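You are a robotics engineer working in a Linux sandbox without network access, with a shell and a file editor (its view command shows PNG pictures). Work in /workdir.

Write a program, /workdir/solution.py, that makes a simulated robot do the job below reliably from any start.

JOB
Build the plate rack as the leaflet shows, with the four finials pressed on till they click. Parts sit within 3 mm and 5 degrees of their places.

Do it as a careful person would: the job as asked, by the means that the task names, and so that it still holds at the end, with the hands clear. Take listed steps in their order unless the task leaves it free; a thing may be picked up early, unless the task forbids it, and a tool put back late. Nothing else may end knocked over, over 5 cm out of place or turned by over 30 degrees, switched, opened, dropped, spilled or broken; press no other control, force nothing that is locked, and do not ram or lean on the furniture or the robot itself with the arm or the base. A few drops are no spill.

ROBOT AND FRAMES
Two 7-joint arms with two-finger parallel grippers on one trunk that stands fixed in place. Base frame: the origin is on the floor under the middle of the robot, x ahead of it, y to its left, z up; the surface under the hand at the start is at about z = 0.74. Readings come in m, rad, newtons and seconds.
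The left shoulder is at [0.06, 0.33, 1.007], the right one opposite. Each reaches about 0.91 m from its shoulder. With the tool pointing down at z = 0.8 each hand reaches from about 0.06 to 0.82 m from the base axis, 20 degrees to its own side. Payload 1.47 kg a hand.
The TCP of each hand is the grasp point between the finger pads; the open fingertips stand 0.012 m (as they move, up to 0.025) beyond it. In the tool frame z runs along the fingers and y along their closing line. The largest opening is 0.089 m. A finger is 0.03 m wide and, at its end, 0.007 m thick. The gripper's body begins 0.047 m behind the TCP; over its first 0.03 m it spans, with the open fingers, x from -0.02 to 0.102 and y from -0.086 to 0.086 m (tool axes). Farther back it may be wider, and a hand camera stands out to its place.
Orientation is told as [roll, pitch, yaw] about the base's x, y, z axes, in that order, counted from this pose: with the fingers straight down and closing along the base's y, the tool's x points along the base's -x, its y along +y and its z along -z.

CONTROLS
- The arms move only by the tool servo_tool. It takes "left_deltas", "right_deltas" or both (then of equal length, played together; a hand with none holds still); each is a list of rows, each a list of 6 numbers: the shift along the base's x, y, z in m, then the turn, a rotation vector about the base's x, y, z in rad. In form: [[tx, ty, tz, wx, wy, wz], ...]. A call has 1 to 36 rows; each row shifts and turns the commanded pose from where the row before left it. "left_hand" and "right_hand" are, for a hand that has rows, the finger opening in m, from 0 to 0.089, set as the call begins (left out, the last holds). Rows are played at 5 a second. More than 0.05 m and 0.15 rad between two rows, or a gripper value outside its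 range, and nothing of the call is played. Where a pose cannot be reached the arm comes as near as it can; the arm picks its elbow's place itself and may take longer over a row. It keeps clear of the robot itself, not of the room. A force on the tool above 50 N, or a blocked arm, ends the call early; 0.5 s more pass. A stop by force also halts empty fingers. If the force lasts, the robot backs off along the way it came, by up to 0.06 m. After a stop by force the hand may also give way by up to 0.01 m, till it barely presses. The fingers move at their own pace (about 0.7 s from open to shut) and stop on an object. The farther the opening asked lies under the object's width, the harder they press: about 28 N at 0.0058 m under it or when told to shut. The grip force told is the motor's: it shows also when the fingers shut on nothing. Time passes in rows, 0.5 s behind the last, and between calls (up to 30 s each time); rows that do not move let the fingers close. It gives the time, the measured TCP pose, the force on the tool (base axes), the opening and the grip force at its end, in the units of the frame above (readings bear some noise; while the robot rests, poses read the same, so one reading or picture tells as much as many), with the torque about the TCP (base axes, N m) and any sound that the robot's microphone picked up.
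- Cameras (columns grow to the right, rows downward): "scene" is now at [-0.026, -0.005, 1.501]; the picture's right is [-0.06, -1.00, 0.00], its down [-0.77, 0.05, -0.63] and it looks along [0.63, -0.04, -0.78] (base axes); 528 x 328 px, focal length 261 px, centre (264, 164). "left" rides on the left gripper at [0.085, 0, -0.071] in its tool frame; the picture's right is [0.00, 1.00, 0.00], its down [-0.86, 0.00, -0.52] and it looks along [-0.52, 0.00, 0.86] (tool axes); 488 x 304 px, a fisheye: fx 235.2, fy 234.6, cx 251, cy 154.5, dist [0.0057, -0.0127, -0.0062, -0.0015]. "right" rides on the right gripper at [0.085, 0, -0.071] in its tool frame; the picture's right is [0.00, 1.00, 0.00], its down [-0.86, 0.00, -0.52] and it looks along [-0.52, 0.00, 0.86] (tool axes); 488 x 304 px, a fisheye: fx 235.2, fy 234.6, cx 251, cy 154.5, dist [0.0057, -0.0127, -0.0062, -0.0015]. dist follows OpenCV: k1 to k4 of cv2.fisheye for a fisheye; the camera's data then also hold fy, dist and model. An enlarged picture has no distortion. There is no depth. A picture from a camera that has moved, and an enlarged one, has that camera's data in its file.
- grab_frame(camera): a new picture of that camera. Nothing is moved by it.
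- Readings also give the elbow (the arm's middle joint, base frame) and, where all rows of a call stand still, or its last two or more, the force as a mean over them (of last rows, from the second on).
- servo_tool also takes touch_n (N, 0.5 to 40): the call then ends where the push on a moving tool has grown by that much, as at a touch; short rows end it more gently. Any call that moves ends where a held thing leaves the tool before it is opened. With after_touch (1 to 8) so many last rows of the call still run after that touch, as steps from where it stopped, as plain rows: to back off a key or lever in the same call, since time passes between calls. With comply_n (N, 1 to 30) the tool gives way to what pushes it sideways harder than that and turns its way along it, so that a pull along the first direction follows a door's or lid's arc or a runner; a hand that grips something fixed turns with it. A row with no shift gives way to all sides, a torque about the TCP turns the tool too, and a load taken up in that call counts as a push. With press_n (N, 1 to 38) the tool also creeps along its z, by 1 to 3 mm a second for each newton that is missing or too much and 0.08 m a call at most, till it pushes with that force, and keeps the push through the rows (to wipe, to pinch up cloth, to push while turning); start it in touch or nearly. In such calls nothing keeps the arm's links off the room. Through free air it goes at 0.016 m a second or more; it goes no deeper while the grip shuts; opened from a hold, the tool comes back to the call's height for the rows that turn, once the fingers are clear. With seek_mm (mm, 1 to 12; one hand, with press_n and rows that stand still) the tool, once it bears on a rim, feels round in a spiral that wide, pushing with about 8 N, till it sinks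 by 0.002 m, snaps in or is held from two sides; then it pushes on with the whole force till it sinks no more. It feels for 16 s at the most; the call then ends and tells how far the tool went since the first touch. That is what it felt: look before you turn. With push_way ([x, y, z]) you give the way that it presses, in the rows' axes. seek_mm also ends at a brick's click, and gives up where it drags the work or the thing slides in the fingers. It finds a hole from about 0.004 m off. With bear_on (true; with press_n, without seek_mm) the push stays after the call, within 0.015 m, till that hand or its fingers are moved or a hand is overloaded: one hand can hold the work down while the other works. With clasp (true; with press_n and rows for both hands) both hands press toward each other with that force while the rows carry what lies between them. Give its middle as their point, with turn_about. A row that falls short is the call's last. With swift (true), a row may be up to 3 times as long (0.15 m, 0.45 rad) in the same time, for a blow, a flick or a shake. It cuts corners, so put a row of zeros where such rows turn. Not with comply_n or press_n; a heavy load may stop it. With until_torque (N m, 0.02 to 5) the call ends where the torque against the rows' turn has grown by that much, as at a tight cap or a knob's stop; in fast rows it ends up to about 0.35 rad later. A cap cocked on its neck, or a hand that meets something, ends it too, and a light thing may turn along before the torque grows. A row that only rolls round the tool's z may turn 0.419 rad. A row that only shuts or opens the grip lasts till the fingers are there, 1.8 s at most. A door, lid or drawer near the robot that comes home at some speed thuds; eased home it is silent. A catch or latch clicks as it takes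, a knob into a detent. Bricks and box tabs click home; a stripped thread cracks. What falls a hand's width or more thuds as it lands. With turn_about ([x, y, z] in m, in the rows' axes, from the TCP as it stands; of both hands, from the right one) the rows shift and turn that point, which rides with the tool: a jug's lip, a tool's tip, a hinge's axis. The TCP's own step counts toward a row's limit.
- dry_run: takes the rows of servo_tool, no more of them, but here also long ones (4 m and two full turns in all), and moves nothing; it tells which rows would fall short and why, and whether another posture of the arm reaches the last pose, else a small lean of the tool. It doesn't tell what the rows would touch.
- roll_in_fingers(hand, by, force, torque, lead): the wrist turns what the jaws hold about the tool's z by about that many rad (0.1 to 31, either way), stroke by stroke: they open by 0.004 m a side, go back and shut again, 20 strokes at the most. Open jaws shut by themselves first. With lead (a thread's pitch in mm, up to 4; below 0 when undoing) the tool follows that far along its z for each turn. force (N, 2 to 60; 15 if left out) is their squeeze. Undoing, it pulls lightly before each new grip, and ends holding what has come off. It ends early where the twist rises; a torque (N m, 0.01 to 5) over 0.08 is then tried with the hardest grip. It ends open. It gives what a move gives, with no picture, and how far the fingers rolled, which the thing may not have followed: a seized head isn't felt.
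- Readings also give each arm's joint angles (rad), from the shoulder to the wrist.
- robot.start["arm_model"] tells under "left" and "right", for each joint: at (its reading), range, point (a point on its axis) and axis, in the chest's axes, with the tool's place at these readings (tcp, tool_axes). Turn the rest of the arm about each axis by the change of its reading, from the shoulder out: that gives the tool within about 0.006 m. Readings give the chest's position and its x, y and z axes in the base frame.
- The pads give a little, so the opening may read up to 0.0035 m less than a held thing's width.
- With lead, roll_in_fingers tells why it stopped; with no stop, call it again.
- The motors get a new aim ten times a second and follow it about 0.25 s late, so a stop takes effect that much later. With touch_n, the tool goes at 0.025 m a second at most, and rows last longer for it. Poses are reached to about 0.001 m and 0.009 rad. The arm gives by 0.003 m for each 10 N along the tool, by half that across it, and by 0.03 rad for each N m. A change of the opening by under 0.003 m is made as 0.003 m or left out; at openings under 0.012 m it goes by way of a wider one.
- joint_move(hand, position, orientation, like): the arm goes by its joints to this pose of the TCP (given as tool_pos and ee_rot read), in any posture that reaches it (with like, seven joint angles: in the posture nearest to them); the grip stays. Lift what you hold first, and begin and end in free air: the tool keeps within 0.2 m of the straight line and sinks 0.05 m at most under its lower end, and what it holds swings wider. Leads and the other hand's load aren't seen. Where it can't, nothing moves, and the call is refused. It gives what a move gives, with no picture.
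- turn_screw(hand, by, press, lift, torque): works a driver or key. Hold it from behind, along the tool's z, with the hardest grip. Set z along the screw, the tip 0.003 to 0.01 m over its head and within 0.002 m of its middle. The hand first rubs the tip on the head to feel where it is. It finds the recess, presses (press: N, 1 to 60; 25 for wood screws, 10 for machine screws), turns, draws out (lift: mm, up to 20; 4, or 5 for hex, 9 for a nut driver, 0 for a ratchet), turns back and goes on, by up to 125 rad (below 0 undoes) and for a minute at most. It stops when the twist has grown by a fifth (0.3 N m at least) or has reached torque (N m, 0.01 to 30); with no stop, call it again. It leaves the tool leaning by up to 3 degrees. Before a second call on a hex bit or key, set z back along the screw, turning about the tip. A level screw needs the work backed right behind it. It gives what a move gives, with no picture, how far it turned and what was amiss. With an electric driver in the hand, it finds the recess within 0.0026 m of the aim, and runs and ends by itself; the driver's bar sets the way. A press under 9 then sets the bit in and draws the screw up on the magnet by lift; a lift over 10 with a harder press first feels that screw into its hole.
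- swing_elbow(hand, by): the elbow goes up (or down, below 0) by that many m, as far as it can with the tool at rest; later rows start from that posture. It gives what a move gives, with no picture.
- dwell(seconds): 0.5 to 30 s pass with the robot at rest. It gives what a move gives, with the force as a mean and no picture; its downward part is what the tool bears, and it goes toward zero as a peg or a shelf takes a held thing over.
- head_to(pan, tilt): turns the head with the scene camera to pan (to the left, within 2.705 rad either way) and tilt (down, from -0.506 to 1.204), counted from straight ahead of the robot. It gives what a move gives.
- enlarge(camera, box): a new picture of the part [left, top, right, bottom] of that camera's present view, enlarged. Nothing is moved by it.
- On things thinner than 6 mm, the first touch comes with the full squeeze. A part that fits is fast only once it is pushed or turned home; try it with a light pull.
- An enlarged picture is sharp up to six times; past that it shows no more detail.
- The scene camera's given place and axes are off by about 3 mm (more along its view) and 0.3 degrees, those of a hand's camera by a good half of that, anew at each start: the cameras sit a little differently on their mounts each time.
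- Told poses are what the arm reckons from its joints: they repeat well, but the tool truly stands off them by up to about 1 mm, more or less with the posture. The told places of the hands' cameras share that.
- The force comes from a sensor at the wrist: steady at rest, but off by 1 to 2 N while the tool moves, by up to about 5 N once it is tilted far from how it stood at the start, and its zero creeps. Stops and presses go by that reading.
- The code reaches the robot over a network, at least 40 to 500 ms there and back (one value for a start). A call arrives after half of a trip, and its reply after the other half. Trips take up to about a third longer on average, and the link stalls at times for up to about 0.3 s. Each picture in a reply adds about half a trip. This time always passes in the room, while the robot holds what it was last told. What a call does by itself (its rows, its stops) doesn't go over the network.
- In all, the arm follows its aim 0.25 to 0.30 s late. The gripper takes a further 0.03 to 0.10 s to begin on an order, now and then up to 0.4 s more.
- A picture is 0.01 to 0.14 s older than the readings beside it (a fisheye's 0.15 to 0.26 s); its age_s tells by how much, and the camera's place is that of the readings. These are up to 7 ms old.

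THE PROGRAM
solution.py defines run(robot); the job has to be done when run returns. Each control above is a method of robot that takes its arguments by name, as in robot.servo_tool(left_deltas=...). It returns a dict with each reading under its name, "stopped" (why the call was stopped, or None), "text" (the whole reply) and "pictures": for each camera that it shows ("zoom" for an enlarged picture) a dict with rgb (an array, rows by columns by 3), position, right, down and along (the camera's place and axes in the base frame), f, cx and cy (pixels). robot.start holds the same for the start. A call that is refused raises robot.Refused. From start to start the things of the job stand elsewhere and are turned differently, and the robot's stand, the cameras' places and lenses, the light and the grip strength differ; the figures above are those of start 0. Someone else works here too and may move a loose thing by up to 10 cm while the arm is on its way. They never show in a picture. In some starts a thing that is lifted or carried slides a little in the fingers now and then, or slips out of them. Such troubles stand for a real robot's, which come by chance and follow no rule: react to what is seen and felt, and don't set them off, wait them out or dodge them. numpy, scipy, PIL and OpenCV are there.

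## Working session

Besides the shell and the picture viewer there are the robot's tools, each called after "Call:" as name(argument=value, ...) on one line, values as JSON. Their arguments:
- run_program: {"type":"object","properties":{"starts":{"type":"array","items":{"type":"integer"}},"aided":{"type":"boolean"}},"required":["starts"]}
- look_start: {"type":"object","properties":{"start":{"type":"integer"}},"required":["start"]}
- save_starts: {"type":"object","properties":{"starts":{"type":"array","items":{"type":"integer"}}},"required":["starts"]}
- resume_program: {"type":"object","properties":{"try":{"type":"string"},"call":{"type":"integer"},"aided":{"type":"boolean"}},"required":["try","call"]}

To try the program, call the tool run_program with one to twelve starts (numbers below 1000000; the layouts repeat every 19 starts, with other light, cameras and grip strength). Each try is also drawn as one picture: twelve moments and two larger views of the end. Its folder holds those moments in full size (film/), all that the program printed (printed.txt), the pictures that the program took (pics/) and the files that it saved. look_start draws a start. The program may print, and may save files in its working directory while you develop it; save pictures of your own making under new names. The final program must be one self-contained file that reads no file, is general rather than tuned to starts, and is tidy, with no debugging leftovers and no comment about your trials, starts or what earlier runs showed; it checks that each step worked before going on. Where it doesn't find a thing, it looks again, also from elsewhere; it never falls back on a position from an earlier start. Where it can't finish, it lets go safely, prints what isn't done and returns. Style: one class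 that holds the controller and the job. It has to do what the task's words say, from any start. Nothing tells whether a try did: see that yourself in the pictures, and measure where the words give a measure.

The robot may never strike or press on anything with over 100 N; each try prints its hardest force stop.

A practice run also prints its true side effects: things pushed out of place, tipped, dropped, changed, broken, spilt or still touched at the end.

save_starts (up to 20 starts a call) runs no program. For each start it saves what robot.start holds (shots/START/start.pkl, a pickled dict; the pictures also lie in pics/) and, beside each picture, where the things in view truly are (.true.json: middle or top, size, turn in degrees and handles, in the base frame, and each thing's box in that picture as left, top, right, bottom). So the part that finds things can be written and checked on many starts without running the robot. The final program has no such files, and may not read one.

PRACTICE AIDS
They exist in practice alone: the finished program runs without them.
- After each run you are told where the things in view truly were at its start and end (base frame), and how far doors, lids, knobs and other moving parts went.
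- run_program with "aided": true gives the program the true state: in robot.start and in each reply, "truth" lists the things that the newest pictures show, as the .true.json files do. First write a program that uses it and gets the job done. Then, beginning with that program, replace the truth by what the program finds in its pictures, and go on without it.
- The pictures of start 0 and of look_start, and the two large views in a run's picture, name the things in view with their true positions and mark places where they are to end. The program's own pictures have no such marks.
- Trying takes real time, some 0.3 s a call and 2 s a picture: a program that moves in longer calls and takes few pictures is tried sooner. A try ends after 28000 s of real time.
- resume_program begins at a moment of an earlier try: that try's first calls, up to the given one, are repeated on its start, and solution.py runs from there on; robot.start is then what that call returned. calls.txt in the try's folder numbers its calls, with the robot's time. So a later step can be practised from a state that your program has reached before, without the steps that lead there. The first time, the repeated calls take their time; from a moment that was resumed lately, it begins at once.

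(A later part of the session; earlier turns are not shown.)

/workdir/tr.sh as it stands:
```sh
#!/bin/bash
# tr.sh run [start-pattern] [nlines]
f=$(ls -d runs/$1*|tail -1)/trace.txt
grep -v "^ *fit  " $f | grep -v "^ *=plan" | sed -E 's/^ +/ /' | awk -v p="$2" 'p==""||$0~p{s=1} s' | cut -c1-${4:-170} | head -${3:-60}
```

Call:
run_program(starts=[8,20,22,24,25,29], aided=true)

```text
start 8: the program ran to its end; ended at 328 s after 176 calls; force stops 0; side effects: none; picture: runs/012_start8/film.png
truly, at the start (base frame, m): plate rack base middle [0.634, 0.025, 0.751], turned -96.0 degrees; corner post middle [0.603, 0.369, 0.818], turned -90.0 degrees; corner post middle [0.603, 0.323, 0.818], turned -90.0 degrees; corner post middle [0.603, 0.277, 0.818], turned -90.0 degrees; corner post middle [0.603, 0.231, 0.818], turned -90.0 degrees; dowel middle [0.555, 0.369, 0.804], turned -90.0 degrees; dowel middle [0.555, 0.323, 0.804], turned -90.0 degrees; dowel middle [0.555, 0.277, 0.804], turned -90.0 degrees; dowel middle [0.555, 0.231, 0.804], turned -90.0 degrees; dowel middle [0.507, 0.369, 0.804], turned -90.0 degrees; dowel middle [0.507, 0.323, 0.804], turned -90.0 degrees; dowel middle [0.507, 0.277, 0.804], turned -90.0 degrees; dowel middle [0.507, 0.231, 0.804], turned -90.0 degrees; drilled top rail middle [0.584, -0.216, 0.76], turned -6.0 degrees; walnut cap strip middle [0.612, -0.335, 0.756], turned 3.0 degrees; drilled top rail middle [0.615, -0.281, 0.76], turned 0.0 degrees
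truly, at the end (base frame, m): plate rack base middle [0.627, 0.024, 0.751], turned -96.0 degrees; corner post middle [0.589, 0.153, 0.814], turned -113.0 degrees; corner post middle [0.565, -0.096, 0.814], turned -130.0 degrees; corner post middle [0.701, 0.22, 0.758], turned 11.0 degrees; corner post middle [0.664, -0.106, 0.814], turned -108.0 degrees; dowel middle [0.555, 0.369, 0.804], turned -90.0 degrees; dowel middle [0.555, 0.323, 0.804], turned -90.0 degrees; dowel middle [0.55, 0.272, 0.804], turned -101.0 degrees; dowel middle [0.555, 0.231, 0.804], turned -90.0 degrees; dowel middle [0.507, 0.369, 0.804], turned -90.0 degrees; dowel middle [0.507, 0.323, 0.804], turned -90.0 degrees; dowel middle [0.507, 0.277, 0.804], turned -90.0 degrees; dowel middle [0.337, 0.19, 0.746], turned 148.0 degrees; drilled top rail middle [0.577, 0.029, 0.855], turned 84.0 degrees; walnut cap strip middle [0.612, -0.335, 0.756], turned 3.0 degrees; drilled top rail middle [0.527, 0.25, 0.844], turned 45.0 degrees
Trouble: the dowel does not go into its place.
Trouble: the right hand did not reach its place.
Trouble: the right hand did not reach its place.
Trouble: a dowel is not where it was seen.
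^^^^^^^^^^^^^^^^^^^^^^
  File "solution.py", line 1532, in new
    try: r = old(self, *a, **k)
             ~~~^^^^^^^^^^^^^^^
  File "solution.py", line 1336, in set_down
    self.check_part(hand, part)
    ~~~~~~~~~~~~~~~^^^^^^^^^^^^
  File "solution.py", line 1532, in new
    try: r = old(self, *a, **k)
             ~~~^^^^^^^^^^^^^^^
  File "solution.py", line 1316, in check_part
    raise RuntimeError(f'a {part.kind} is not where it was seen')
RuntimeError: a dowel is not where it was seen

real 468 cpu 34

start 20: the program ran to its end; ended at 560 s after 282 calls; force stops 0; side effects: none; picture: runs/012_start20/film.png
truly, at the start (base frame, m): plate rack base middle [0.724, 0.144, 0.751], turned 93.0 degrees; corner post middle [0.703, 0.519, 0.818], turned -90.0 degrees; corner post middle [0.703, 0.473, 0.818], turned -90.0 degrees; corner post middle [0.703, 0.427, 0.818], turned -90.0 degrees; corner post middle [0.703, 0.381, 0.818], turned -90.0 degrees; dowel middle [0.655, 0.519, 0.804], turned -90.0 degrees; dowel middle [0.655, 0.473, 0.804], turned -90.0 degrees; dowel middle [0.655, 0.427, 0.804], turned -90.0 degrees; dowel middle [0.655, 0.381, 0.804], turned -90.0 degrees; dowel middle [0.607, 0.519, 0.804], turned -90.0 degrees; dowel middle [0.607, 0.473, 0.804], turned -90.0 degrees; dowel middle [0.607, 0.427, 0.804], turned -90.0 degrees; dowel middle [0.607, 0.381, 0.804], turned -90.0 degrees; drilled top rail middle [0.737, -0.091, 0.76], turned -170.0 degrees; walnut cap strip middle [0.751, -0.186, 0.756], turned 4.0 degrees; drilled top rail middle [0.646, -0.311, 0.748], turned 174.0 degrees
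truly, at the end (base frame, m): plate rack base middle [0.551, 0.129, 0.751], turned 96.0 degrees; corner post middle [0.489, 0.248, 0.814], turned -114.0 degrees; corner post middle [0.514, -0.001, 0.814], turned -139.0 degrees; corner post middle [0.589, 0.258, 0.814], turned -106.0 degrees; corner post middle [0.613, 0.009, 0.814], turned -120.0 degrees; dowel middle [0.655, 0.519, 0.804], turned -90.0 degrees; dowel middle [0.655, 0.473, 0.804], turned -90.0 degrees; dowel middle [0.655, 0.427, 0.804], turned -90.0 degrees; dowel middle [0.655, 0.381, 0.804], turned -90.0 degrees; dowel middle [0.607, 0.519, 0.804], turned -90.0 degrees; dowel middle [0.607, 0.473, 0.804], turned -90.0 degrees; dowel middle [0.607, 0.427, 0.804], turned -90.0 degrees; dowel middle [0.589, 0.387, 0.823], turned -100.0 degrees; drilled top rail middle [0.502, 0.124, 0.855], turned -84.0 degrees; walnut cap strip middle [0.751, -0.186, 0.756], turned 4.0 degrees; drilled top rail middle [0.555, 0.443, 0.778], turned -58.0 degrees
Trouble: the dowel does not go into its place.
Trouble: the left hand did not reach its place.
Trouble: the dowel does not go into its place.
Trouble: a dowel is not where it was seen.
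^^^^^^^^^^^^^^^^^^^^^^
  File "solution.py", line 1532, in new
    try: r = old(self, *a, **k)
             ~~~^^^^^^^^^^^^^^^
  File "solution.py", line 1336, in set_down
    self.check_part(hand, part)
    ~~~~~~~~~~~~~~~^^^^^^^^^^^^
  File "solution.py", line 1532, in new
    try: r = old(self, *a, **k)
             ~~~^^^^^^^^^^^^^^^
  File "solution.py", line 1316, in check_part
    raise RuntimeError(f'a {part.kind} is not where it was seen')
RuntimeError: a dowel is not where it was seen

real 697 cpu 45

start 22: the program ran to its end; ended at 458 s after 260 calls; force stops 0; side effects: pr dowel7 is still touched; picture: runs/012_start22/film.png
truly, at the start (base frame, m): plate rack base middle [0.591, -0.078, 0.751], turned 90.0 degrees; corner post middle [0.603, 0.319, 0.818], turned -90.0 degrees; corner post middle [0.603, 0.273, 0.818], turned -90.0 degrees; corner post middle [0.603, 0.227, 0.818], turned -90.0 degrees; corner post middle [0.603, 0.181, 0.818], turned -90.0 degrees; dowel middle [0.555, 0.319, 0.804], turned -90.0 degrees; dowel middle [0.555, 0.273, 0.804], turned -90.0 degrees; dowel middle [0.555, 0.227, 0.804], turned -90.0 degrees; dowel middle [0.555, 0.181, 0.804], turned -90.0 degrees; dowel middle [0.507, 0.319, 0.804], turned -90.0 degrees; dowel middle [0.507, 0.273, 0.804], turned -90.0 degrees; dowel middle [0.507, 0.227, 0.804], turned -90.0 degrees; dowel middle [0.507, 0.181, 0.804], turned -90.0 degrees; drilled top rail middle [0.615, -0.273, 0.76], turned 0.0 degrees; walnut cap strip middle [0.576, -0.395, 0.756], turned 2.0 degrees; drilled top rail middle [0.615, -0.331, 0.76], turned 0.0 degrees
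truly, at the end (base frame, m): plate rack base middle [0.611, -0.054, 0.763], turned 101.0 degrees; corner post middle [0.521, 0.053, 0.817], turned -110.0 degrees; corner post middle [0.57, -0.192, 0.816], turned -110.0 degrees; corner post middle [0.743, 0.149, 0.752], turned -130.0 degrees; corner post middle [0.737, -0.15, 0.752], turned -35.0 degrees; dowel middle [0.555, 0.319, 0.804], turned -90.0 degrees; dowel middle [0.555, 0.273, 0.804], turned -90.0 degrees; dowel middle [0.555, 0.227, 0.804], turned -90.0 degrees; dowel middle [0.555, 0.181, 0.804], turned -90.0 degrees; dowel middle [0.507, 0.319, 0.804], turned -90.0 degrees; dowel middle [0.507, 0.273, 0.804], turned -90.0 degrees; dowel middle [0.662, -0.123, 0.93], turned -127.0 degrees; dowel middle [0.533, 0.135, 0.765], turned -81.0 degrees; drilled top rail middle [0.533, -0.074, 0.856], turned 101.0 degrees; walnut cap strip middle [0.576, -0.395, 0.756], turned 2.0 degrees; drilled top rail middle [0.403, -0.045, 0.76], turned 22.0 degrees
Trouble: the dowel does not go into its place.
Trouble: a dowel is not where it was seen.
Trouble: the dowel does not go into its place.
Trouble: the dowel in the hand and the rack cannot be made out.
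 ~~~^^^^^^^^^^^^^^^
  File "solution.py", line 1394, in insert
    seated = self.align(slot, heading)
  File "solution.py", line 1532, in new
    try: r = old(self, *a, **k)
             ~~~^^^^^^^^^^^^^^^
  File "solution.py", line 1378, in align
    self.measure_hold()
    ~~~~~~~~~~~~~~~~~^^
  File "solution.py", line 1370, in measure_hold
    raise RuntimeError(f'the {part.kind} in the hand and the rack cannot be made out')
RuntimeError: the dowel in the hand and the rack cannot be made out

real 623 cpu 52

start 24: the program ran to its end; ended at 341 s after 190 calls; force stops 0; side effects: none; picture: runs/012_start24/film.png
truly, at the start (base frame, m): plate rack base middle [0.69, 0.111, 0.751], turned -78.0 degrees; corner post middle [0.653, 0.469, 0.818], turned -90.0 degrees; corner post middle [0.653, 0.423, 0.818], turned -90.0 degrees; corner post middle [0.653, 0.377, 0.818], turned -90.0 degrees; corner post middle [0.653, 0.331, 0.818], turned -90.0 degrees; dowel middle [0.605, 0.469, 0.804], turned -90.0 degrees; dowel middle [0.605, 0.423, 0.804], turned -90.0 degrees; dowel middle [0.605, 0.377, 0.804], turned -90.0 degrees; dowel middle [0.605, 0.331, 0.804], turned -90.0 degrees; dowel middle [0.557, 0.469, 0.804], turned -90.0 degrees; dowel middle [0.557, 0.423, 0.804], turned -90.0 degrees; dowel middle [0.557, 0.377, 0.804], turned -90.0 degrees; dowel middle [0.557, 0.331, 0.804], turned -90.0 degrees; drilled top rail middle [0.665, -0.123, 0.76], turned 0.0 degrees; walnut cap strip middle [0.663, -0.234, 0.756], turned 1.0 degrees; drilled top rail middle [0.665, -0.181, 0.76], turned 0.0 degrees
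truly, at the end (base frame, m): plate rack base middle [0.553, 0.08, 0.751], turned -51.0 degrees; corner post middle [0.592, -0.049, 0.814], turned -137.0 degrees; corner post middle [0.514, 0.209, 0.814], turned -115.0 degrees; corner post middle [0.449, 0.22, 0.752], turned 131.0 degrees; corner post middle [0.671, 0.013, 0.814], turned -122.0 degrees; dowel middle [0.605, 0.469, 0.804], turned -90.0 degrees; dowel middle [0.605, 0.423, 0.804], turned -90.0 degrees; dowel middle [0.605, 0.377, 0.804], turned -90.0 degrees; dowel middle [0.605, 0.331, 0.804], turned -90.0 degrees; dowel middle [0.557, 0.469, 0.804], turned -90.0 degrees; dowel middle [0.557, 0.423, 0.804], turned -90.0 degrees; dowel middle [0.557, 0.377, 0.804], turned -90.0 degrees; dowel middle [0.557, 0.331, 0.804], turned -90.0 degrees; drilled top rail middle [0.665, -0.123, 0.76], turned 0.0 degrees; walnut cap strip middle [0.663, -0.234, 0.756], turned 1.0 degrees; drilled top rail middle [0.665, -0.181, 0.76], turned 0.0 degrees
Trouble: the base did not follow the fingers.
Trouble: a post slipped out of the fingers.
Trouble: no post is to be seen.
Trouble: no post is to be seen.
Trouble: no post is to be seen.
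Trouble: no post is to be seen.
elf.add_part(kind))
    ~~~~~~~~~~~~^^^^^^^^^^^^^^^^^^^^^^^^^^^^^
  File "solution.py", line 1484, in persist
    return step()
  File "solution.py", line 1498, in <lambda>
    self.persist(lambda: self.add_part(kind))
                         ~~~~~~~~~~~~~^^^^^^
  File "solution.py", line 1532, in new
    try: r = old(self, *a, **k)
             ~~~^^^^^^^^^^^^^^^
  File "solution.py", line 1451, in add_part
    raise RuntimeError(f'no {kind} is to be seen')
RuntimeError: no post is to be seen

real 428 cpu 58

start 25: the program ran to its end; ended at 554 s after 268 calls; force stops 0; side effects: none; picture: runs/012_start25/film.png
truly, at the start (base frame, m): plate rack base middle [0.705, 0.132, 0.751], turned -92.0 degrees; corner post middle [0.603, 0.469, 0.818], turned -90.0 degrees; corner post middle [0.603, 0.423, 0.818], turned -90.0 degrees; corner post middle [0.603, 0.377, 0.818], turned -90.0 degrees; corner post middle [0.603, 0.331, 0.818], turned -90.0 degrees; dowel middle [0.555, 0.469, 0.804], turned -90.0 degrees; dowel middle [0.555, 0.423, 0.804], turned -90.0 degrees; dowel middle [0.555, 0.377, 0.804], turned -90.0 degrees; dowel middle [0.555, 0.331, 0.804], turned -90.0 degrees; dowel middle [0.507, 0.469, 0.804], turned -90.0 degrees; dowel middle [0.507, 0.423, 0.804], turned -90.0 degrees; dowel middle [0.507, 0.377, 0.804], turned -90.0 degrees; dowel middle [0.507, 0.331, 0.804], turned -90.0 degrees; drilled top rail middle [0.552, -0.143, 0.76], turned 173.0 degrees; walnut cap strip middle [0.615, -0.239, 0.756], turned 0.0 degrees; drilled top rail middle [0.588, -0.375, 0.748], turned -15.0 degrees
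truly, at the end (base frame, m): plate rack base middle [0.585, 0.091, 0.751], turned -94.0 degrees; corner post middle [0.544, 0.219, 0.814], turned -117.0 degrees; corner post middle [0.527, -0.031, 0.814], turned -138.0 degrees; corner post middle [0.644, 0.212, 0.814], turned -106.0 degrees; corner post middle [0.627, -0.038, 0.814], turned -123.0 degrees; dowel middle [0.555, 0.469, 0.804], turned -90.0 degrees; dowel middle [0.555, 0.423, 0.804], turned -90.0 degrees; dowel middle [0.555, 0.377, 0.804], turned -90.0 degrees; dowel middle [0.555, 0.331, 0.804], turned -90.0 degrees; dowel middle [0.507, 0.469, 0.804], turned -90.0 degrees; dowel middle [0.507, 0.423, 0.804], turned -90.0 degrees; dowel middle [0.512, 0.38, 0.804], turned -92.0 degrees; dowel middle [0.48, 0.328, 0.837], turned -91.0 degrees; drilled top rail middle [0.47, 0.397, 0.771], turned 112.0 degrees; walnut cap strip middle [0.615, -0.239, 0.756], turned 0.0 degrees; drilled top rail middle [0.536, 0.094, 0.855], turned 86.0 degrees
Trouble: the base is not where it was seen.
Trouble: the dowel does not go into its place.
Trouble: the left hand did not reach its place.
Trouble: the dowel does not go into its place.
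Trouble: a dowel is not where it was seen.
^^^^^^^^^^^^^^^^^^^^^^
  File "solution.py", line 1532, in new
    try: r = old(self, *a, **k)
             ~~~^^^^^^^^^^^^^^^
  File "solution.py", line 1336, in set_down
    self.check_part(hand, part)
    ~~~~~~~~~~~~~~~^^^^^^^^^^^^
  File "solution.py", line 1532, in new
    try: r = old(self, *a, **k)
             ~~~^^^^^^^^^^^^^^^
  File "solution.py", line 1316, in check_part
    raise RuntimeError(f'a {part.kind} is not where it was seen')
RuntimeError: a dowel is not where it was seen

real 675 cpu 54

start 29: the program ran to its end; ended at 537 s after 267 calls; force stops 0; side effects: pr dowel7 is still touched; picture: runs/012_start29/film.png
truly, at the start (base frame, m): plate rack base middle [0.703, 0.133, 0.751], turned -77.0 degrees; corner post middle [0.703, 0.469, 0.818], turned -90.0 degrees; corner post middle [0.703, 0.423, 0.818], turned -90.0 degrees; corner post middle [0.703, 0.377, 0.818], turned -90.0 degrees; corner post middle [0.703, 0.331, 0.818], turned -90.0 degrees; dowel middle [0.655, 0.469, 0.804], turned -90.0 degrees; dowel middle [0.655, 0.423, 0.804], turned -90.0 degrees; dowel middle [0.655, 0.377, 0.804], turned -90.0 degrees; dowel middle [0.655, 0.331, 0.804], turned -90.0 degrees; dowel middle [0.607, 0.469, 0.804], turned -90.0 degrees; dowel middle [0.607, 0.423, 0.804], turned -90.0 degrees; dowel middle [0.607, 0.377, 0.804], turned -90.0 degrees; dowel middle [0.607, 0.331, 0.804], turned -90.0 degrees; drilled top rail middle [0.715, -0.123, 0.76], turned 0.0 degrees; walnut cap strip middle [0.715, -0.239, 0.756], turned 0.0 degrees; drilled top rail middle [0.635, -0.192, 0.76], turned 180.0 degrees
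truly, at the end (base frame, m): plate rack base middle [0.568, 0.121, 0.751], turned -60.0 degrees; corner post middle [0.462, 0.204, 0.814], turned -113.0 degrees; corner post middle [0.588, -0.012, 0.814], turned -108.0 degrees; corner post middle [0.569, 0.245, 0.816], turned -117.0 degrees; corner post middle [0.679, 0.055, 0.816], turned -94.0 degrees; dowel middle [0.655, 0.469, 0.804], turned -90.0 degrees; dowel middle [0.655, 0.423, 0.804], turned -90.0 degrees; dowel middle [0.655, 0.377, 0.804], turned -90.0 degrees; dowel middle [0.655, 0.331, 0.804], turned -87.0 degrees; dowel middle [0.607, 0.469, 0.804], turned -90.0 degrees; dowel middle [0.607, 0.423, 0.804], turned -90.0 degrees; dowel middle [0.648, 0.083, 0.935], turned -118.0 degrees; dowel middle [0.589, 0.286, 0.746], turned -107.0 degrees; drilled top rail middle [0.673, 0.162, 0.815], turned 138.0 degrees; walnut cap strip middle [0.715, -0.239, 0.756], turned 0.0 degrees; drilled top rail middle [0.525, 0.096, 0.855], turned -60.0 degrees
Trouble: the dowel does not go into its place.
Trouble: a dowel is not where it was seen.
Trouble: the dowel in the hand and the rack cannot be made out.
Trouble: the dowel in the hand and the rack cannot be made out.
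 ~~~^^^^^^^^^^^^^^^
  File "solution.py", line 1394, in insert
    seated = self.align(slot, heading)
  File "solution.py", line 1532, in new
    try: r = old(self, *a, **k)
             ~~~^^^^^^^^^^^^^^^
  File "solution.py", line 1378, in align
    self.measure_hold()
    ~~~~~~~~~~~~~~~~~^^
  File "solution.py", line 1370, in measure_hold
    raise RuntimeError(f'the {part.kind} in the hand and the rack cannot be made out')
RuntimeError: the dowel in the hand and the rack cannot be made out

real 637 cpu 50
```

```bash
cd /workdir && sed -i 's|f=$(ls -d runs/$1\*.tail -1)|f=$(ls -d runs/$1* \| tail -1)|' tr.sh && cat tr.sh | tail -2 && ./tr.sh 012_start8 "add_part dowel" 42 200 | grep -v "^ =" ; ./tr.sh 012_start25 "add_part dowel" 34 200 | tail -20
```

```text
f=$(ls -d runs/$1* | tail -1)/trace.txt
grep -v "^ *fit  " $f | grep -v "^ *=plan" | sed -E 's/^ +/ /' | awk -v p="$2" 'p==""||$0~p{s=1} s' | cut -c1-${4:-170} | head -${3:-60}
add_part dowel t=260
 pick dowel@[0.5069 0.2302 0.7457 y-90.0 l0.0] [0.6684 -0.0554 0.7477 y84.4 l0.0] 0.1150 plan(right c=0.00 o=0.033 take=[0.0016 -0.0013 0.1321 h141.4 t20.1] h=0.42) t=260
 #135 r n10  [0.5065 0.2293 0.9276 h51.4 t20.1] F[0.2 0.2 0.2] o0.032  
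 check_part right dowel@[0.5069 0.2302 0.7457 y-90.0 l0.0] t=263
 fit ov022 dowel q1.00 n113 d[-1.  -0.5 -0.  -2.2 -4.2  0. ]
 #137 r n2  [0.5063 0.2313 0.9174 h51.5 t20.0] F[0.  0.6 0.5] o0.032  
 #138 r n11 T3.5 [0.5063 0.2307 0.8767 h51.4 t19.9] F[0.4 0.6 0.6] o0.032  
 #139 r n1  [0.5063 0.2308 0.8769 h51.4 t19.9] F[0.2 0.4 0.7] o0.0125  
 TRUTH dowel [0.507 0.231 0.839] {'yaw': -90.0, 'tilt': 0, 'foot_top_z': [0.781, 0.897]}
 #140 r n5  [0.5062 0.2309 0.9125 h51.4 t19.9] F[0.4 0.  0.3] o0.0125  
 insert (-0.0750,-0.0500,0.0080) 0.4240 t=271
 align (-0.0750,-0.0500,0.0080) 0.4240 t=271
 TRUTH dowel [ 0.669 -0.055  0.934] {'yaw': -117.0, 'tilt': 0, 'foot_top_z': [0.876, 0.992]}
 #141 r n15  [0.6684 -0.0551 1.0075 h24.4 t20.3] F[-0.6  0.7  0.4] o0.0125  
 fit ov023 base q0.87 n1155 d[-0.7 -0.8 -0.   0.  -0.  -0.4] | dowel q0.73 n212 d[ 0.1  0.   0.1 -1.1  1.1 -0.4]
 TRUTH dowel [ 0.67  -0.055  0.929] {'yaw': -117.0, 'tilt': 0, 'foot_top_z': [0.871, 0.987]}
 #144 r n3  [0.6691 -0.0560 1.0027 h24.4 t20.3] F[-0.6  1.1  0.4] o0.0125  
 TRUTH dowel [ 0.669 -0.056  0.917] {'yaw': -117.0, 'tilt': 1, 'foot_top_z': [0.859, 0.974]}
 #145 r n30 T5.0 [0.6688 -0.0556 0.9901 h24.4 t20.3] F[-0.1  0.6  0.6] o0.0125 STOP 10 (righttouch 
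 TRUTH drilled top rail [0.676 0.017 0.864] {'yaw': 84.0, 'tilt': 3, 'foot_top_z': [0.847, 0.88]}
 #146 r n4  [0.6688 -0.0559 1.0030 h24.4 t20.3] F[-0.1  1.4 -1.1] o0.0125  
 align (-0.0750,-0.0500,0.0080) 0.4240 t=282
 TRUTH corner post [0.689 0.142 0.818] {'yaw': -102.0, 'tilt': 1, 'foot_top_z': [0.752, 0.884]}
 TRUTH corner post [ 0.664 -0.106  0.82 ] {'yaw': -114.0, 'tilt': 0, 'foot_top_z': [0.754, 0.886]}
 TRUTH drilled top rail [0.677 0.018 0.868] {'yaw': 84.0, 'tilt': 4, 'foot_top_z': [0.85, 0.886]}
 #147 r n3  [0.6690 -0.0559 1.0078 h24.5 t20.3] F[-0.2  1.3 -0.6] o0.0125  
 fit ov024 base q0.64 n1160 d[-0.   0.5  0.   0.   0.  -1.1] | dowel q0.90 n212 d[-1.   0.1  1.1 -6.9 -3.6 -2.6]
 #150 r n3  [0.6692 -0.0560 1.0041 h24.5 t20.3] F[-0.3  1.  -0.1] o0.0125  
 #151 r n30 T5.0 [0.6697 -0.0551 0.9899 h24.5 t20.6] F[-0.3  0.5  1.3] o0.0125 STOP 11 (righttouch 
 #152 r n4  [0.6688 -0.0561 1.0041 h24.4 t20.6] F[-0.2  0.9 -0.2] o0.0125  
 align (-0.0750,-0.0500,0.0080) 0.4240 t=291
 #153 r n3  [0.6688 -0.0562 1.0090 h24.5 t20.5] F[-0.2  0.9 -1.2] o0.0125  
 fit ov025 base q0.63 n1163 d[-0.1  0.   0.  -0.   0.  -0.5] | dowel q0.93 n211 d[-0.3  0.   0.6 -5.1 -7.4 -1.9]
 #156 r n3  [0.6691 -0.0557 1.0049 h24.6 t20.6] F[-0.1  0.6 -0.1] o0.0125  
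 TRUTH dowel [ 0.668 -0.056  0.931] {'yaw': -118.0, 'tilt': 1, 'foot_top_z': [0.874, 0.989]}
 #157 r n3  [0.6677 -0.0570 1.0046 h24.0 t20.8] F[-0.2  1.  -0.4] o0.0125  
 #158 r n31 T5.0 [0.6688 -0.0579 0.9893 h24.0 t20.8] F[-0.4  0.9  0. ] o0.0125 STOP 11 (righttouch 
 #159 r n4  [0.6674 -0.0567 1.0050 h24.0 t20.8] F[-0.2  0.3  0. ] o0.0125  
 align (-0.0750,-0.0500,0.0080) 0.4240 t=301
 #192 l n15  [0.6296 0.0136 1.0076 h-28.9 t19.4] F[-0.3  0.1 -0.2] o0.0128  
 fit ov031 base q0.82 n1166 d[-0.3 -0.2 -0.   0.   0.  -2.8] | dowel q0.61 n219 d[-1.2 -0.3  0.4 -6.4  0.8 -2.1]
 TRUTH dowel [0.632 0.013 0.931] {'yaw': -119.0, 'tilt': 0, 'foot_top_z': [0.873, 0.988]}
 #195 l n3  [0.6305 0.0124 1.0038 h-28.9 t19.6] F[-0.5  0.3 -0.1] o0.0128  
 =[0.6296 0.0116 0.8796 h-28.9 t19.6]
 TRUTH dowel [0.631 0.012 0.917] {'yaw': -119.0, 'tilt': 1, 'foot_top_z': [0.859, 0.975]}
 #196 l n30 T5.0 [0.6302 0.0111 0.9903 h-28.9 t19.7] F[-0.3 -0.4  0.4] o0.0128 STOP 11 (lefttouch 
 TRUTH drilled top rail [0.636 0.088 0.866] {'yaw': 86.0, 'tilt': 2, 'foot_top_z': [0.853, 0.879]}
 #197 l n4  [0.6302 0.0117 1.0034 h-28.9 t19.7] F[-0.6  0.  -1.3] o0.0128  
 align (-0.0750,-0.0500,0.0080) -0.5075 t=422
 TRUTH drilled top rail [0.636 0.088 0.87 ] {'yaw': 86.0, 'tilt': 2, 'foot_top_z': [0.857, 0.883]}
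 #198 l n3  [0.6301 0.0118 1.0082 h-28.9 t19.7] F[-0.7  0.1 -1.2] o0.0128  
 fit ov032 base q0.59 n1159 d[-0.   0.5 -0.  -0.   0.   0.8] | dowel q0.81 n226 d[-0.9 -0.2  1.4  3.7 -1.9  1.5]
 #201 l n3  [0.6302 0.0116 1.0051 h-28.9 t19.6] F[-0.5  0.1 -1.1] o0.0128  
 =[0.6295 0.0110 0.8812 h-28.9 t19.6]
 #202 l n31 T5.0 [0.6303 0.0102 0.9899 h-28.9 t19.5] F[-0.5 -0.3  0.5] o0.0128 STOP 11 (lefttouch 
 #203 l n4  [0.6298 0.0114 1.0053 h-28.9 t19.5] F[-0.5  0.1 -1.1] o0.0128  
 align (-0.0750,-0.0500,0.0080) -0.5075 t=432
 TRUTH dowel [0.631 0.012 0.937] {'yaw': -119.0, 'tilt': 1, 'foot_top_z': [0.879, 0.995]}
 TRUTH drilled top rail [0.635 0.088 0.873] {'yaw': 86.0, 'tilt': 2, 'foot_top_z': [0.861, 0.886]}
```

```bash
cd /workdir && grep -E "n(29|3[0-2]) T5.0" runs/011_start8/trace.txt | sed -E 's/^ +/ /' | cut -c1-150; sed -n 143,146p runs/012_start8/calls.txt
cat > solution.py <<'E'
import numpy as np
def run(robot):
    def go(d,n=1,**k):
        r=robot.servo_tool(right_deltas=[list(d)+[0,0,0]]*n,**k)
        t=[x for x in r.get('truth') or [] if x['name']=='dowel' and x['centre'][1]<0.1]
        print(np.round(r['right_tool_pos'],4),r['right_ft_force'],r['right_wrist_torque'],[(x['centre'],x['tilt']) for x in t],(r['stopped'] or '')[:30], 'click' in r['text'])
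        return r
    go((0,0,-0.003),3)
    for i in range(14):
        r=go((0,0,-0.001))
        if r['right_ft_force'][2]>25: break
    for i in range(8):
        r=go((0,0,-0.003))
        if r['right_ft_force'][2]>30: break
    for i in range(3): go((0,0,0.003))
E
```

```text
 #151 r n30 T5.0 [0.6339 -0.0624 0.8926 h24.8 t20.8] F[0.  0.6 0.5] o0.0125  
 #164 r n30 T5.0 [0.6492 -0.0160 0.8922 h28.0 t20.2] F[-0.3  1.   0.7] o0.0125  
 #179 l n30 T5.0 [0.6634 0.0352 0.8926 h-26.1 t20.7] F[ 0.2 -0.4 -0.9] o0.0128  
 #192 l n30 T5.0 [0.6783 0.0816 0.8928 h-21.6 t20.1] F[ 0.4 -0.5 -0.9] o0.0128  
 #205 l n30 T5.0 [0.5400 -0.0316 0.8917 h-37.1 t19.8] F[ 0.5 -0.5 -0.5] o0.0125  
 #220 l n30 T5.0 [0.5548 0.0161 0.8915 h-32.4 t20.4] F[ 0.2 -0.8 -0.5] o0.0125  
 #234 l n30 T5.0 [0.5703 0.0640 0.8928 h-27.6 t19.7] F[ 0.4 -0.5 -0.7] o0.0128  
 #247 l n30 T5.0 [0.5842 0.1111 0.8922 h-22.5 t19.6] F[ 0.3 -0.8 -1.1] o0.0128  
143 275.4 s enlarge
144 277.6 s servo_tool
145 280.4 s servo_tool
146 282.0 s servo_tool
```

Call:
resume_program(try="012_start8", call=144, aided=true)

```text
start 8: the program ran to its end; ended at 304 s after 26 calls; force stops 0; side effects: pr dowel8 is still touched; picture: runs/013_start8/film.png
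truly, at the start (base frame, m): plate rack base middle [0.634, 0.025, 0.751], turned -96.0 degrees; corner post middle [0.603, 0.369, 0.818], turned -90.0 degrees; corner post middle [0.603, 0.323, 0.818], turned -90.0 degrees; corner post middle [0.603, 0.277, 0.818], turned -90.0 degrees; corner post middle [0.603, 0.231, 0.818], turned -90.0 degrees; dowel middle [0.555, 0.369, 0.804], turned -90.0 degrees; dowel middle [0.555, 0.323, 0.804], turned -90.0 degrees; dowel middle [0.555, 0.277, 0.804], turned -90.0 degrees; dowel middle [0.555, 0.231, 0.804], turned -90.0 degrees; dowel middle [0.507, 0.369, 0.804], turned -90.0 degrees; dowel middle [0.507, 0.323, 0.804], turned -90.0 degrees; dowel middle [0.507, 0.277, 0.804], turned -90.0 degrees; dowel middle [0.507, 0.231, 0.804], turned -90.0 degrees; drilled top rail middle [0.584, -0.216, 0.76], turned -6.0 degrees; walnut cap strip middle [0.612, -0.335, 0.756], turned 3.0 degrees; drilled top rail middle [0.615, -0.281, 0.76], turned 0.0 degrees
truly, at the end (base frame, m): plate rack base middle [0.627, 0.024, 0.751], turned -96.0 degrees; corner post middle [0.59, 0.153, 0.814], turned -112.0 degrees; corner post middle [0.565, -0.096, 0.814], turned -129.0 degrees; corner post middle [0.689, 0.143, 0.814], turned -101.0 degrees; corner post middle [0.664, -0.106, 0.814], turned -116.0 degrees; dowel middle [0.555, 0.369, 0.804], turned -90.0 degrees; dowel middle [0.555, 0.323, 0.804], turned -90.0 degrees; dowel middle [0.555, 0.277, 0.804], turned -90.0 degrees; dowel middle [0.555, 0.231, 0.804], turned -90.0 degrees; dowel middle [0.507, 0.369, 0.804], turned -90.0 degrees; dowel middle [0.507, 0.323, 0.804], turned -90.0 degrees; dowel middle [0.507, 0.277, 0.804], turned -90.0 degrees; dowel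 middle [0.67, -0.056, 0.893], turned -118.0 degrees; drilled top rail middle [0.578, 0.029, 0.855], turned 84.0 degrees; walnut cap strip middle [0.612, -0.335, 0.756], turned 3.0 degrees; drilled top rail middle [0.677, 0.019, 0.855], turned 84.0 degrees
59  0.9927] [-0.2, 0.6, 0.9] [-0.12, 0.02, -0.04] [([0.671, -0.055, 0.919], 0)]  False
[ 0.6693 -0.0556  0.9917] [-0.5, 0.6, 0.8] [-0.1, 0.01, -0.03] [([0.67, -0.055, 0.918], 0)]  False
[ 0.6691 -0.0558  0.9909] [-0.3, 0.3, 1.3] [-0.12, 0.04, -0.03] [([0.67, -0.055, 0.917], 0)]  False
[ 0.6689 -0.0557  0.9904] [-0.4, 0.6, 1.9] [-0.15, 0.03, -0.04] [([0.67, -0.056, 0.917], 0)]  False
[ 0.6688 -0.0557  0.9904] [-0.7, 0.4, 4.1] [-0.17, 0.01, -0.06] [([0.67, -0.055, 0.917], 0)]  False
[ 0.6688 -0.0556  0.9904] [-0.7, 0.1, 5.3] [-0.18, 0.02, -0.04] [([0.67, -0.055, 0.917], 0)]  False
[ 0.6687 -0.0555  0.9904] [-0.6, 0.2, 5.5] [-0.2, 0.05, -0.05] [([0.67, -0.055, 0.917], 0)]  False
[ 0.6687 -0.0556  0.9902] [-0.7, 0.6, 7.5] [-0.15, 0.05, -0.05] [([0.67, -0.055, 0.917], 0)]  False
[ 0.6687 -0.0556  0.9902] [-0.5, 0.5, 7.6] [-0.14, 0.05, -0.04] [([0.67, -0.055, 0.917], 0)]  False
[ 0.669  -0.0551  0.9897] [-0.5, 0.4, 8.9] [-0.17, 0.08, -0.05] [([0.67, -0.055, 0.916], 0)]  False
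[ 0.6693 -0.0551  0.9895] [-0.6, 0.6, 9.9] [-0.19, 0.05, -0.05] [([0.67, -0.055, 0.916], 1)]  False
[ 0.6696 -0.055   0.9892] [-0.6, 0.5, 11.1] [-0.2, 0.05, -0.06] [([0.67, -0.055, 0.916], 1)]  False
[ 0.6692 -0.055   0.989 ] [-0.2, 0.7, 11.1] [-0.19, -0.02, -0.06] [([0.67, -0.055, 0.916], 1)]  False
[ 0.6692 -0.0549  0.9886] [-0.5, 0.6, 12.4] [-0.21, -0.04, -0.06] [([0.67, -0.055, 0.915], 1)]  False
[ 0.6701 -0.0546  0.9869] [-0.1, 0.7, 13.2] [-0.18, 0.02, -0.05] [([0.67, -0.055, 0.914], 1)]  False
[ 0.67   -0.0547  0.9844] [0.0, 0.6, 13.7] [-0.13, 0.0, -0.05] [([0.67, -0.055, 0.911], 1)]  False
[ 0.6698 -0.0543  0.9809] [-0.1, 0.5, 13.3] [-0.2, -0.04, -0.06] [([0.67, -0.055, 0.908], 1)]  False
[ 0.6696 -0.0546  0.978 ] [0.0, 0.6, 13.6] [-0.13, -0.02, -0.05] [([0.67, -0.055, 0.905], 1)]  False
[ 0.6699 -0.0544  0.9752] [0.3, 0.3, 13.1] [-0.17, -0.02, -0.04] [([0.67, -0.055, 0.902], 1)]  False
[ 0.6695 -0.0546  0.9723] [0.1, 0.3, 13.0] [-0.09, -0.04, -0.03] [([0.67, -0.055, 0.899], 1)]  False
[ 0.6696 -0.0548  0.9695] [0.1, 0.5, 13.2] [-0.08, -0.04, -0.04] [([0.67, -0.055, 0.896], 1)]  False
[ 0.6697 -0.0546  0.9663] [-0.2, 0.3, 13.6] [-0.06, -0.04, -0.03] [([0.67, -0.055, 0.893], 1)]  False
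[ 0.6696 -0.0545  0.9662] [-0.1, 0.2, 11.0] [-0.08, -0.07, -0.03] [([0.67, -0.055, 0.893], 1)]  False
[ 0.6692 -0.0551  0.9662] [-0.2, 1.2, 5.6] [-0.05, -0.11, -0.03] [([0.67, -0.055, 0.893], 1)]  False
[ 0.6694 -0.0552  0.9662] [-0.1, 1.3, 3.8] [-0.03, -0.09, -0.04] [([0.67, -0.056, 0.893], 1)]  False
```

```bash
cd /workdir; for s in 8 24 25 29; do echo == $s; awk '/^make_room/{s=1} /^add_part/{exit} s' runs/012_start$s/trace.txt | sed -E 's/^ +/ /' | grep -E "slide_base|TRUTH plate|recover|shift_aside|choose|^ #.* n([5-9]|[1-3][0-9]) .* 0.77|STOP.*left the" | cut -c1-150; done; grep -B6 -A8 "left the tool" runs/012_start24/trace.txt | tail -16 | sed -E 's/^ +/ /' | cut -c1-170
```

```text
== 8
 choose_site  t=60
 slide_base [-0.015  0.     0.   ] t=60
 #36 l n19 T4.0 [0.6341 0.0230 0.7735 h-28.0 t0.2] F[-0.3  0.2  0.3] o0.0888 STOP 18 (lefttouch 
 TRUTH plate rack base [0.627 0.024 0.751] {'yaw': -96.0, 'tilt': 0, 'foot_top_z': [0.74, 0.762]}
== 24
 choose_site  t=63
 shift_aside finial@[0.5171 0.0181 0.7405 y-0.0 l0.0] t=63
 #37 l n11 T3.5 [0.5178 0.0178 0.7743 h-34.5 t0.4] F[0.1 0.  0.4] o0.0447  
 #41 l n12 T3.0 [0.4409 -0.0308 0.7744 h-43.6 t0.4] F[0.2 0.2 0.6] o0.0247 STOP 11 (lefttouch 
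 shift_aside finial@[0.5166 0.1635 0.7405 y-0.0 l0.0] t=98
 #48 l n11 T3.5 [0.5187 0.1643 0.7730 h-20.3 t0.2] F[0.  0.4 0.4] o0.0439  
 #52 l n12 T3.0 [0.3804 0.1500 0.7731 h-29.6 t0.4] F[0.  0.2 0. ] o0.0244 STOP 11 (lefttouch 
 slide_base [-0.135 -0.03   0.   ] t=118
 #58 l n19 T4.0 [0.6898 0.1113 0.7743 h-19.5 t0.0] F[0.6 0.4 1.1] o0.0889 STOP 17 (lefttouch 
 TRUTH plate rack base [0.601 0.095 0.751] {'yaw': -63.0, 'tilt': 0, 'foot_top_z': [0.74, 0.762]}
 #62 l n20  [0.5630 0.0804 0.7735 h-19.4 t1.0] F[ 7.6 -0.2 12.7] o0.09  
 #63 l n4  [0.5559 0.0808 0.7738 h-19.5 t0.3] F[ 1.4 -0.1  2.9] o0.0892 STOP 4 (left hand): the held thing left the tool 
recover  t=142
 choose_site  t=150
 shift_aside finial@[0.4439 0.1145 0.7405 y0.0 l0.0] t=150
 #79 l n11 T3.5 [0.4444 0.1152 0.7733 h-29.2 t0.2] F[0.  0.4 0.3] o0.0447  
 #83 l n12 T3.0 [0.3812 0.0591 0.7735 h-40.1 t0.3] F[0.2 0.3 0.7] o0.0247 STOP 11 (lefttouch 
 slide_base [-0.06  -0.015  0.   ] t=182
 #89 l n19 T4.0 [0.6019 0.0948 0.7743 h-23.6 t0.2] F[-0.4  0.2  0.9] o0.0889 STOP 19 (lefttouch 
 TRUTH plate rack base [0.558 0.08  0.751] {'yaw': -53.0, 'tilt': 0, 'foot_top_z': [0.74, 0.762]}
 #93 l n9  [0.5480 0.0793 0.7725 h-23.3 t0.9] F[ 4.7  0.8 12.8] o0.0907  
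 #94 l n4  [0.5418 0.0803 0.7744 h-23.5 t0.1] F[1.4 0.9 2. ] o0.0884 STOP 4 (left hand): the held thing left the tool 
 slide_base [-0.0167 -0.0002  0.    ] t=199
 #100 l n19 T4.0 [0.5587 0.0803 0.7748 h-26.6 t0.1] F[-0.1  0.3  1.2] o0.0884 STOP 19 (lefttouch 
 TRUTH plate rack base [0.553 0.08  0.751] {'yaw': -51.0, 'tilt': 0, 'foot_top_z': [0.74, 0.762]}
== 25
 choose_site  t=66
 shift_aside finial@[0.6118 -0.0509 0.7391 y0.0 l0.0] t=66
 #37 l n11 T3.5 [0.6103 -0.0535 0.7719 h-34.4 t0.4] F[-0.3  0.  -0.1] o0.0445  
 #41 l n12 T3.0 [0.4248 -0.0308 0.7719 h-44.6 t0.8] F[-0.5 -0.2 -0.1] o0.0243 STOP 11 (lefttouch 
 shift_aside finial@[0.5728 0.1717 0.7391 y0.0 l0.0] t=105
 #48 l n11 T3.5 [0.5718 0.1710 0.7719 h-17.2 t0.3] F[-0.1  0.  -0.2] o0.0448  
 #52 l n12 T3.0 [0.4550 0.1185 0.7719 h-28.0 t0.5] F[-0.1  0.   0.1] o0.025 STOP 10 (lefttouch 
 shift_aside finial@[0.4931 0.0229 0.7391 y-0.0 l0.0] t=128
 #59 l n11 T3.5 [0.4913 0.0214 0.7716 h-35.4 t0.4] F[-0.3  0.2  0. ] o0.0448  
 #63 l n12 T3.0 [0.3956 0.0281 0.7719 h-42.1 t0.3] F[-0.2  0.2  0.5] o0.025 STOP 11 (lefttouch 
 slide_base [-0.12 -0.06  0.  ] t=150
 TRUTH plate rack base [0.61  0.132 0.751] {'yaw': -93.0, 'tilt': 0, 'foot_top_z': [0.74, 0.762]}
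recover  t=154
 choose_site  t=162
 slide_base [-0.03  -0.045  0.   ] t=162
 #81 l n19 T4.0 [0.6129 0.1336 0.7739 h-19.5 t0.2] F[-0.4  0.2  0.2] o0.089 STOP 17 (lefttouch 
 TRUTH plate rack base [0.585 0.091 0.751] {'yaw': -94.0, 'tilt': 0, 'foot_top_z': [0.74, 0.762]}
 #85 l n8  [0.5855 0.0854 0.7732 h-20.0 t0.6] F[-1.4 -1.3 12.8] o0.0899  
== 29
 choose_site  t=68
 shift_aside finial@[0.5650 -0.0037 0.7410 y-0.0 l0.0] t=68
 #38 l n11 T3.5 [0.5651 -0.0037 0.7723 h-33.2 t0.3] F[-0.1 -0.5  0.3] o0.0443  
 #43 l n12 T3.0 [0.4554 -0.0297 0.7727 h-42.2 t0.5] F[-0.2 -0.1  0.2] o0.0245 STOP 11 (lefttouch 
 shift_aside finial@[0.5111 0.1959 0.7410 y-0.0 l0.0] t=108
 #50 l n11 T3.5 [0.5134 0.1969 0.7732 h-16.5 t0.1] F[-0.3 -0.7 -0.5] o0.0446  
 #54 l n12 T3.0 [0.4566 0.2700 0.7732 h-8.6 t0.2] F[-0.6 -0.4  0.5] o0.0241 STOP 10 (lefttouch 
 shift_aside finial@[0.4873 0.1389 0.7410 y0.0 l0.0] t=128
 #61 l n11 T3.5 [0.4894 0.1403 0.7730 h-23.9 t0.3] F[ 0.1 -0.1 -0.3] o0.0443  
 #65 l n12 T3.0 [0.4272 0.0895 0.7735 h-33.0 t0.3] F[-0.3 -0.6 -0.1] o0.0245 STOP 10 (lefttouch 
 slide_base [-0.135 -0.06   0.   ] t=149
 #72 l n19 T4.0 [0.7031 0.1334 0.7743 h-16.8 t0.1] F[-0.7 -0.2  0.4] o0.0889 STOP 19 (lefttouch 
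 TRUTH plate rack base [0.614 0.088 0.751] {'yaw': -76.0, 'tilt': 0, 'foot_top_z': [0.74, 0.762]}
 #76 l n22  [0.5755 0.0743 0.7724 h-17.4 t1.0] F[ 4.8  0.6 11.9] o0.0911  
 #77 l n4  [0.5687 0.0740 0.7741 h-17.0 t0.0] F[-0.3 -0.7  0.5] o0.0889 STOP 4 (left hand): the held thing left the tool 
 slide_base [-0.0468 -0.0163 -0.    ] t=173
 #83 l n19 T4.0 [0.6156 0.0905 0.7742 h-23.4 t0.1] F[-0.4 -0.3  0. ] o0.0889 STOP 18 (lefttouch 
 TRUTH plate rack base [0.583 0.073 0.751] {'yaw': -73.0, 'tilt': 0, 'foot_top_z': [0.74, 0.762]}
 #87 l n8  [0.5756 0.0732 0.7737 h-23.5 t1.1] F[ 5.9 -1.2 11.9] o0.09  
 slide_base [-0.0156 -0.001  -0.    ] t=192
 #94 l n19 T4.0 [0.5837 0.0754 0.7741 h-26.0 t0.1] F[-0.1 -0.4  0.4] o0.0889 STOP 18 (lefttouch 
 TRUTH plate rack base [0.577 0.073 0.751] {'yaw': -72.0, 'tilt': 0, 'foot_top_z': [0.74, 0.762]}
--
 #128 l n5  [0.6493 0.3770 0.9224 h4.6 t19.7] F[-0.2  0.6 -0.1] o0.0127  
 =plan(left c=0.00 o=0.033 take=[0.0003 -0.0039 0.1364 h94.5 t20.1] h=-0.26)
 insert (0.1250,-0.0500,0.0080) -0.2624 t=251
 align (0.1250,-0.0500,0.0080) -0.2624 t=251
 TRUTH corner post [0.472 0.19  0.775] {'yaw': -50.0, 'tilt': 90, 'foot_top_z': [0.758, 0.792]}
 SOUND {} // heard: thud
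 #129 l n14  [0.5094 0.2105 1.0104 h-14.9 t19.9] F[0.3 0.6 0.4] o0.0 STOP 10 (left hand): the held thing left the tool heard: thud
recover  t=254
 #130 l n7  [0.5092 0.2108 1.0608 h-14.9 t19.9] F[0.5 0.4 0.4] o0.0  
 survey  t=256
 #131 l n13  [0.2497 0.5605 1.0510 h28.7 t0.3] F[-0.1  0.2  0.2] o0.0  
 fit  holder q0.91 n1126 d[-0.2  0.2 -0.  -0.   0.  -0.3]
 fit  batten q0.70 n315 d[ 0.2  0.5  0.  -0.   0.  -0.7]
 fit  base q0.90 n732 d[-0.2 -0.9 -0.  -0.  -0.   1.1]
 fit  rail q0.92 n387 d[-1.1  0.2  1.1 -2.6  1.9 -0.3]
```

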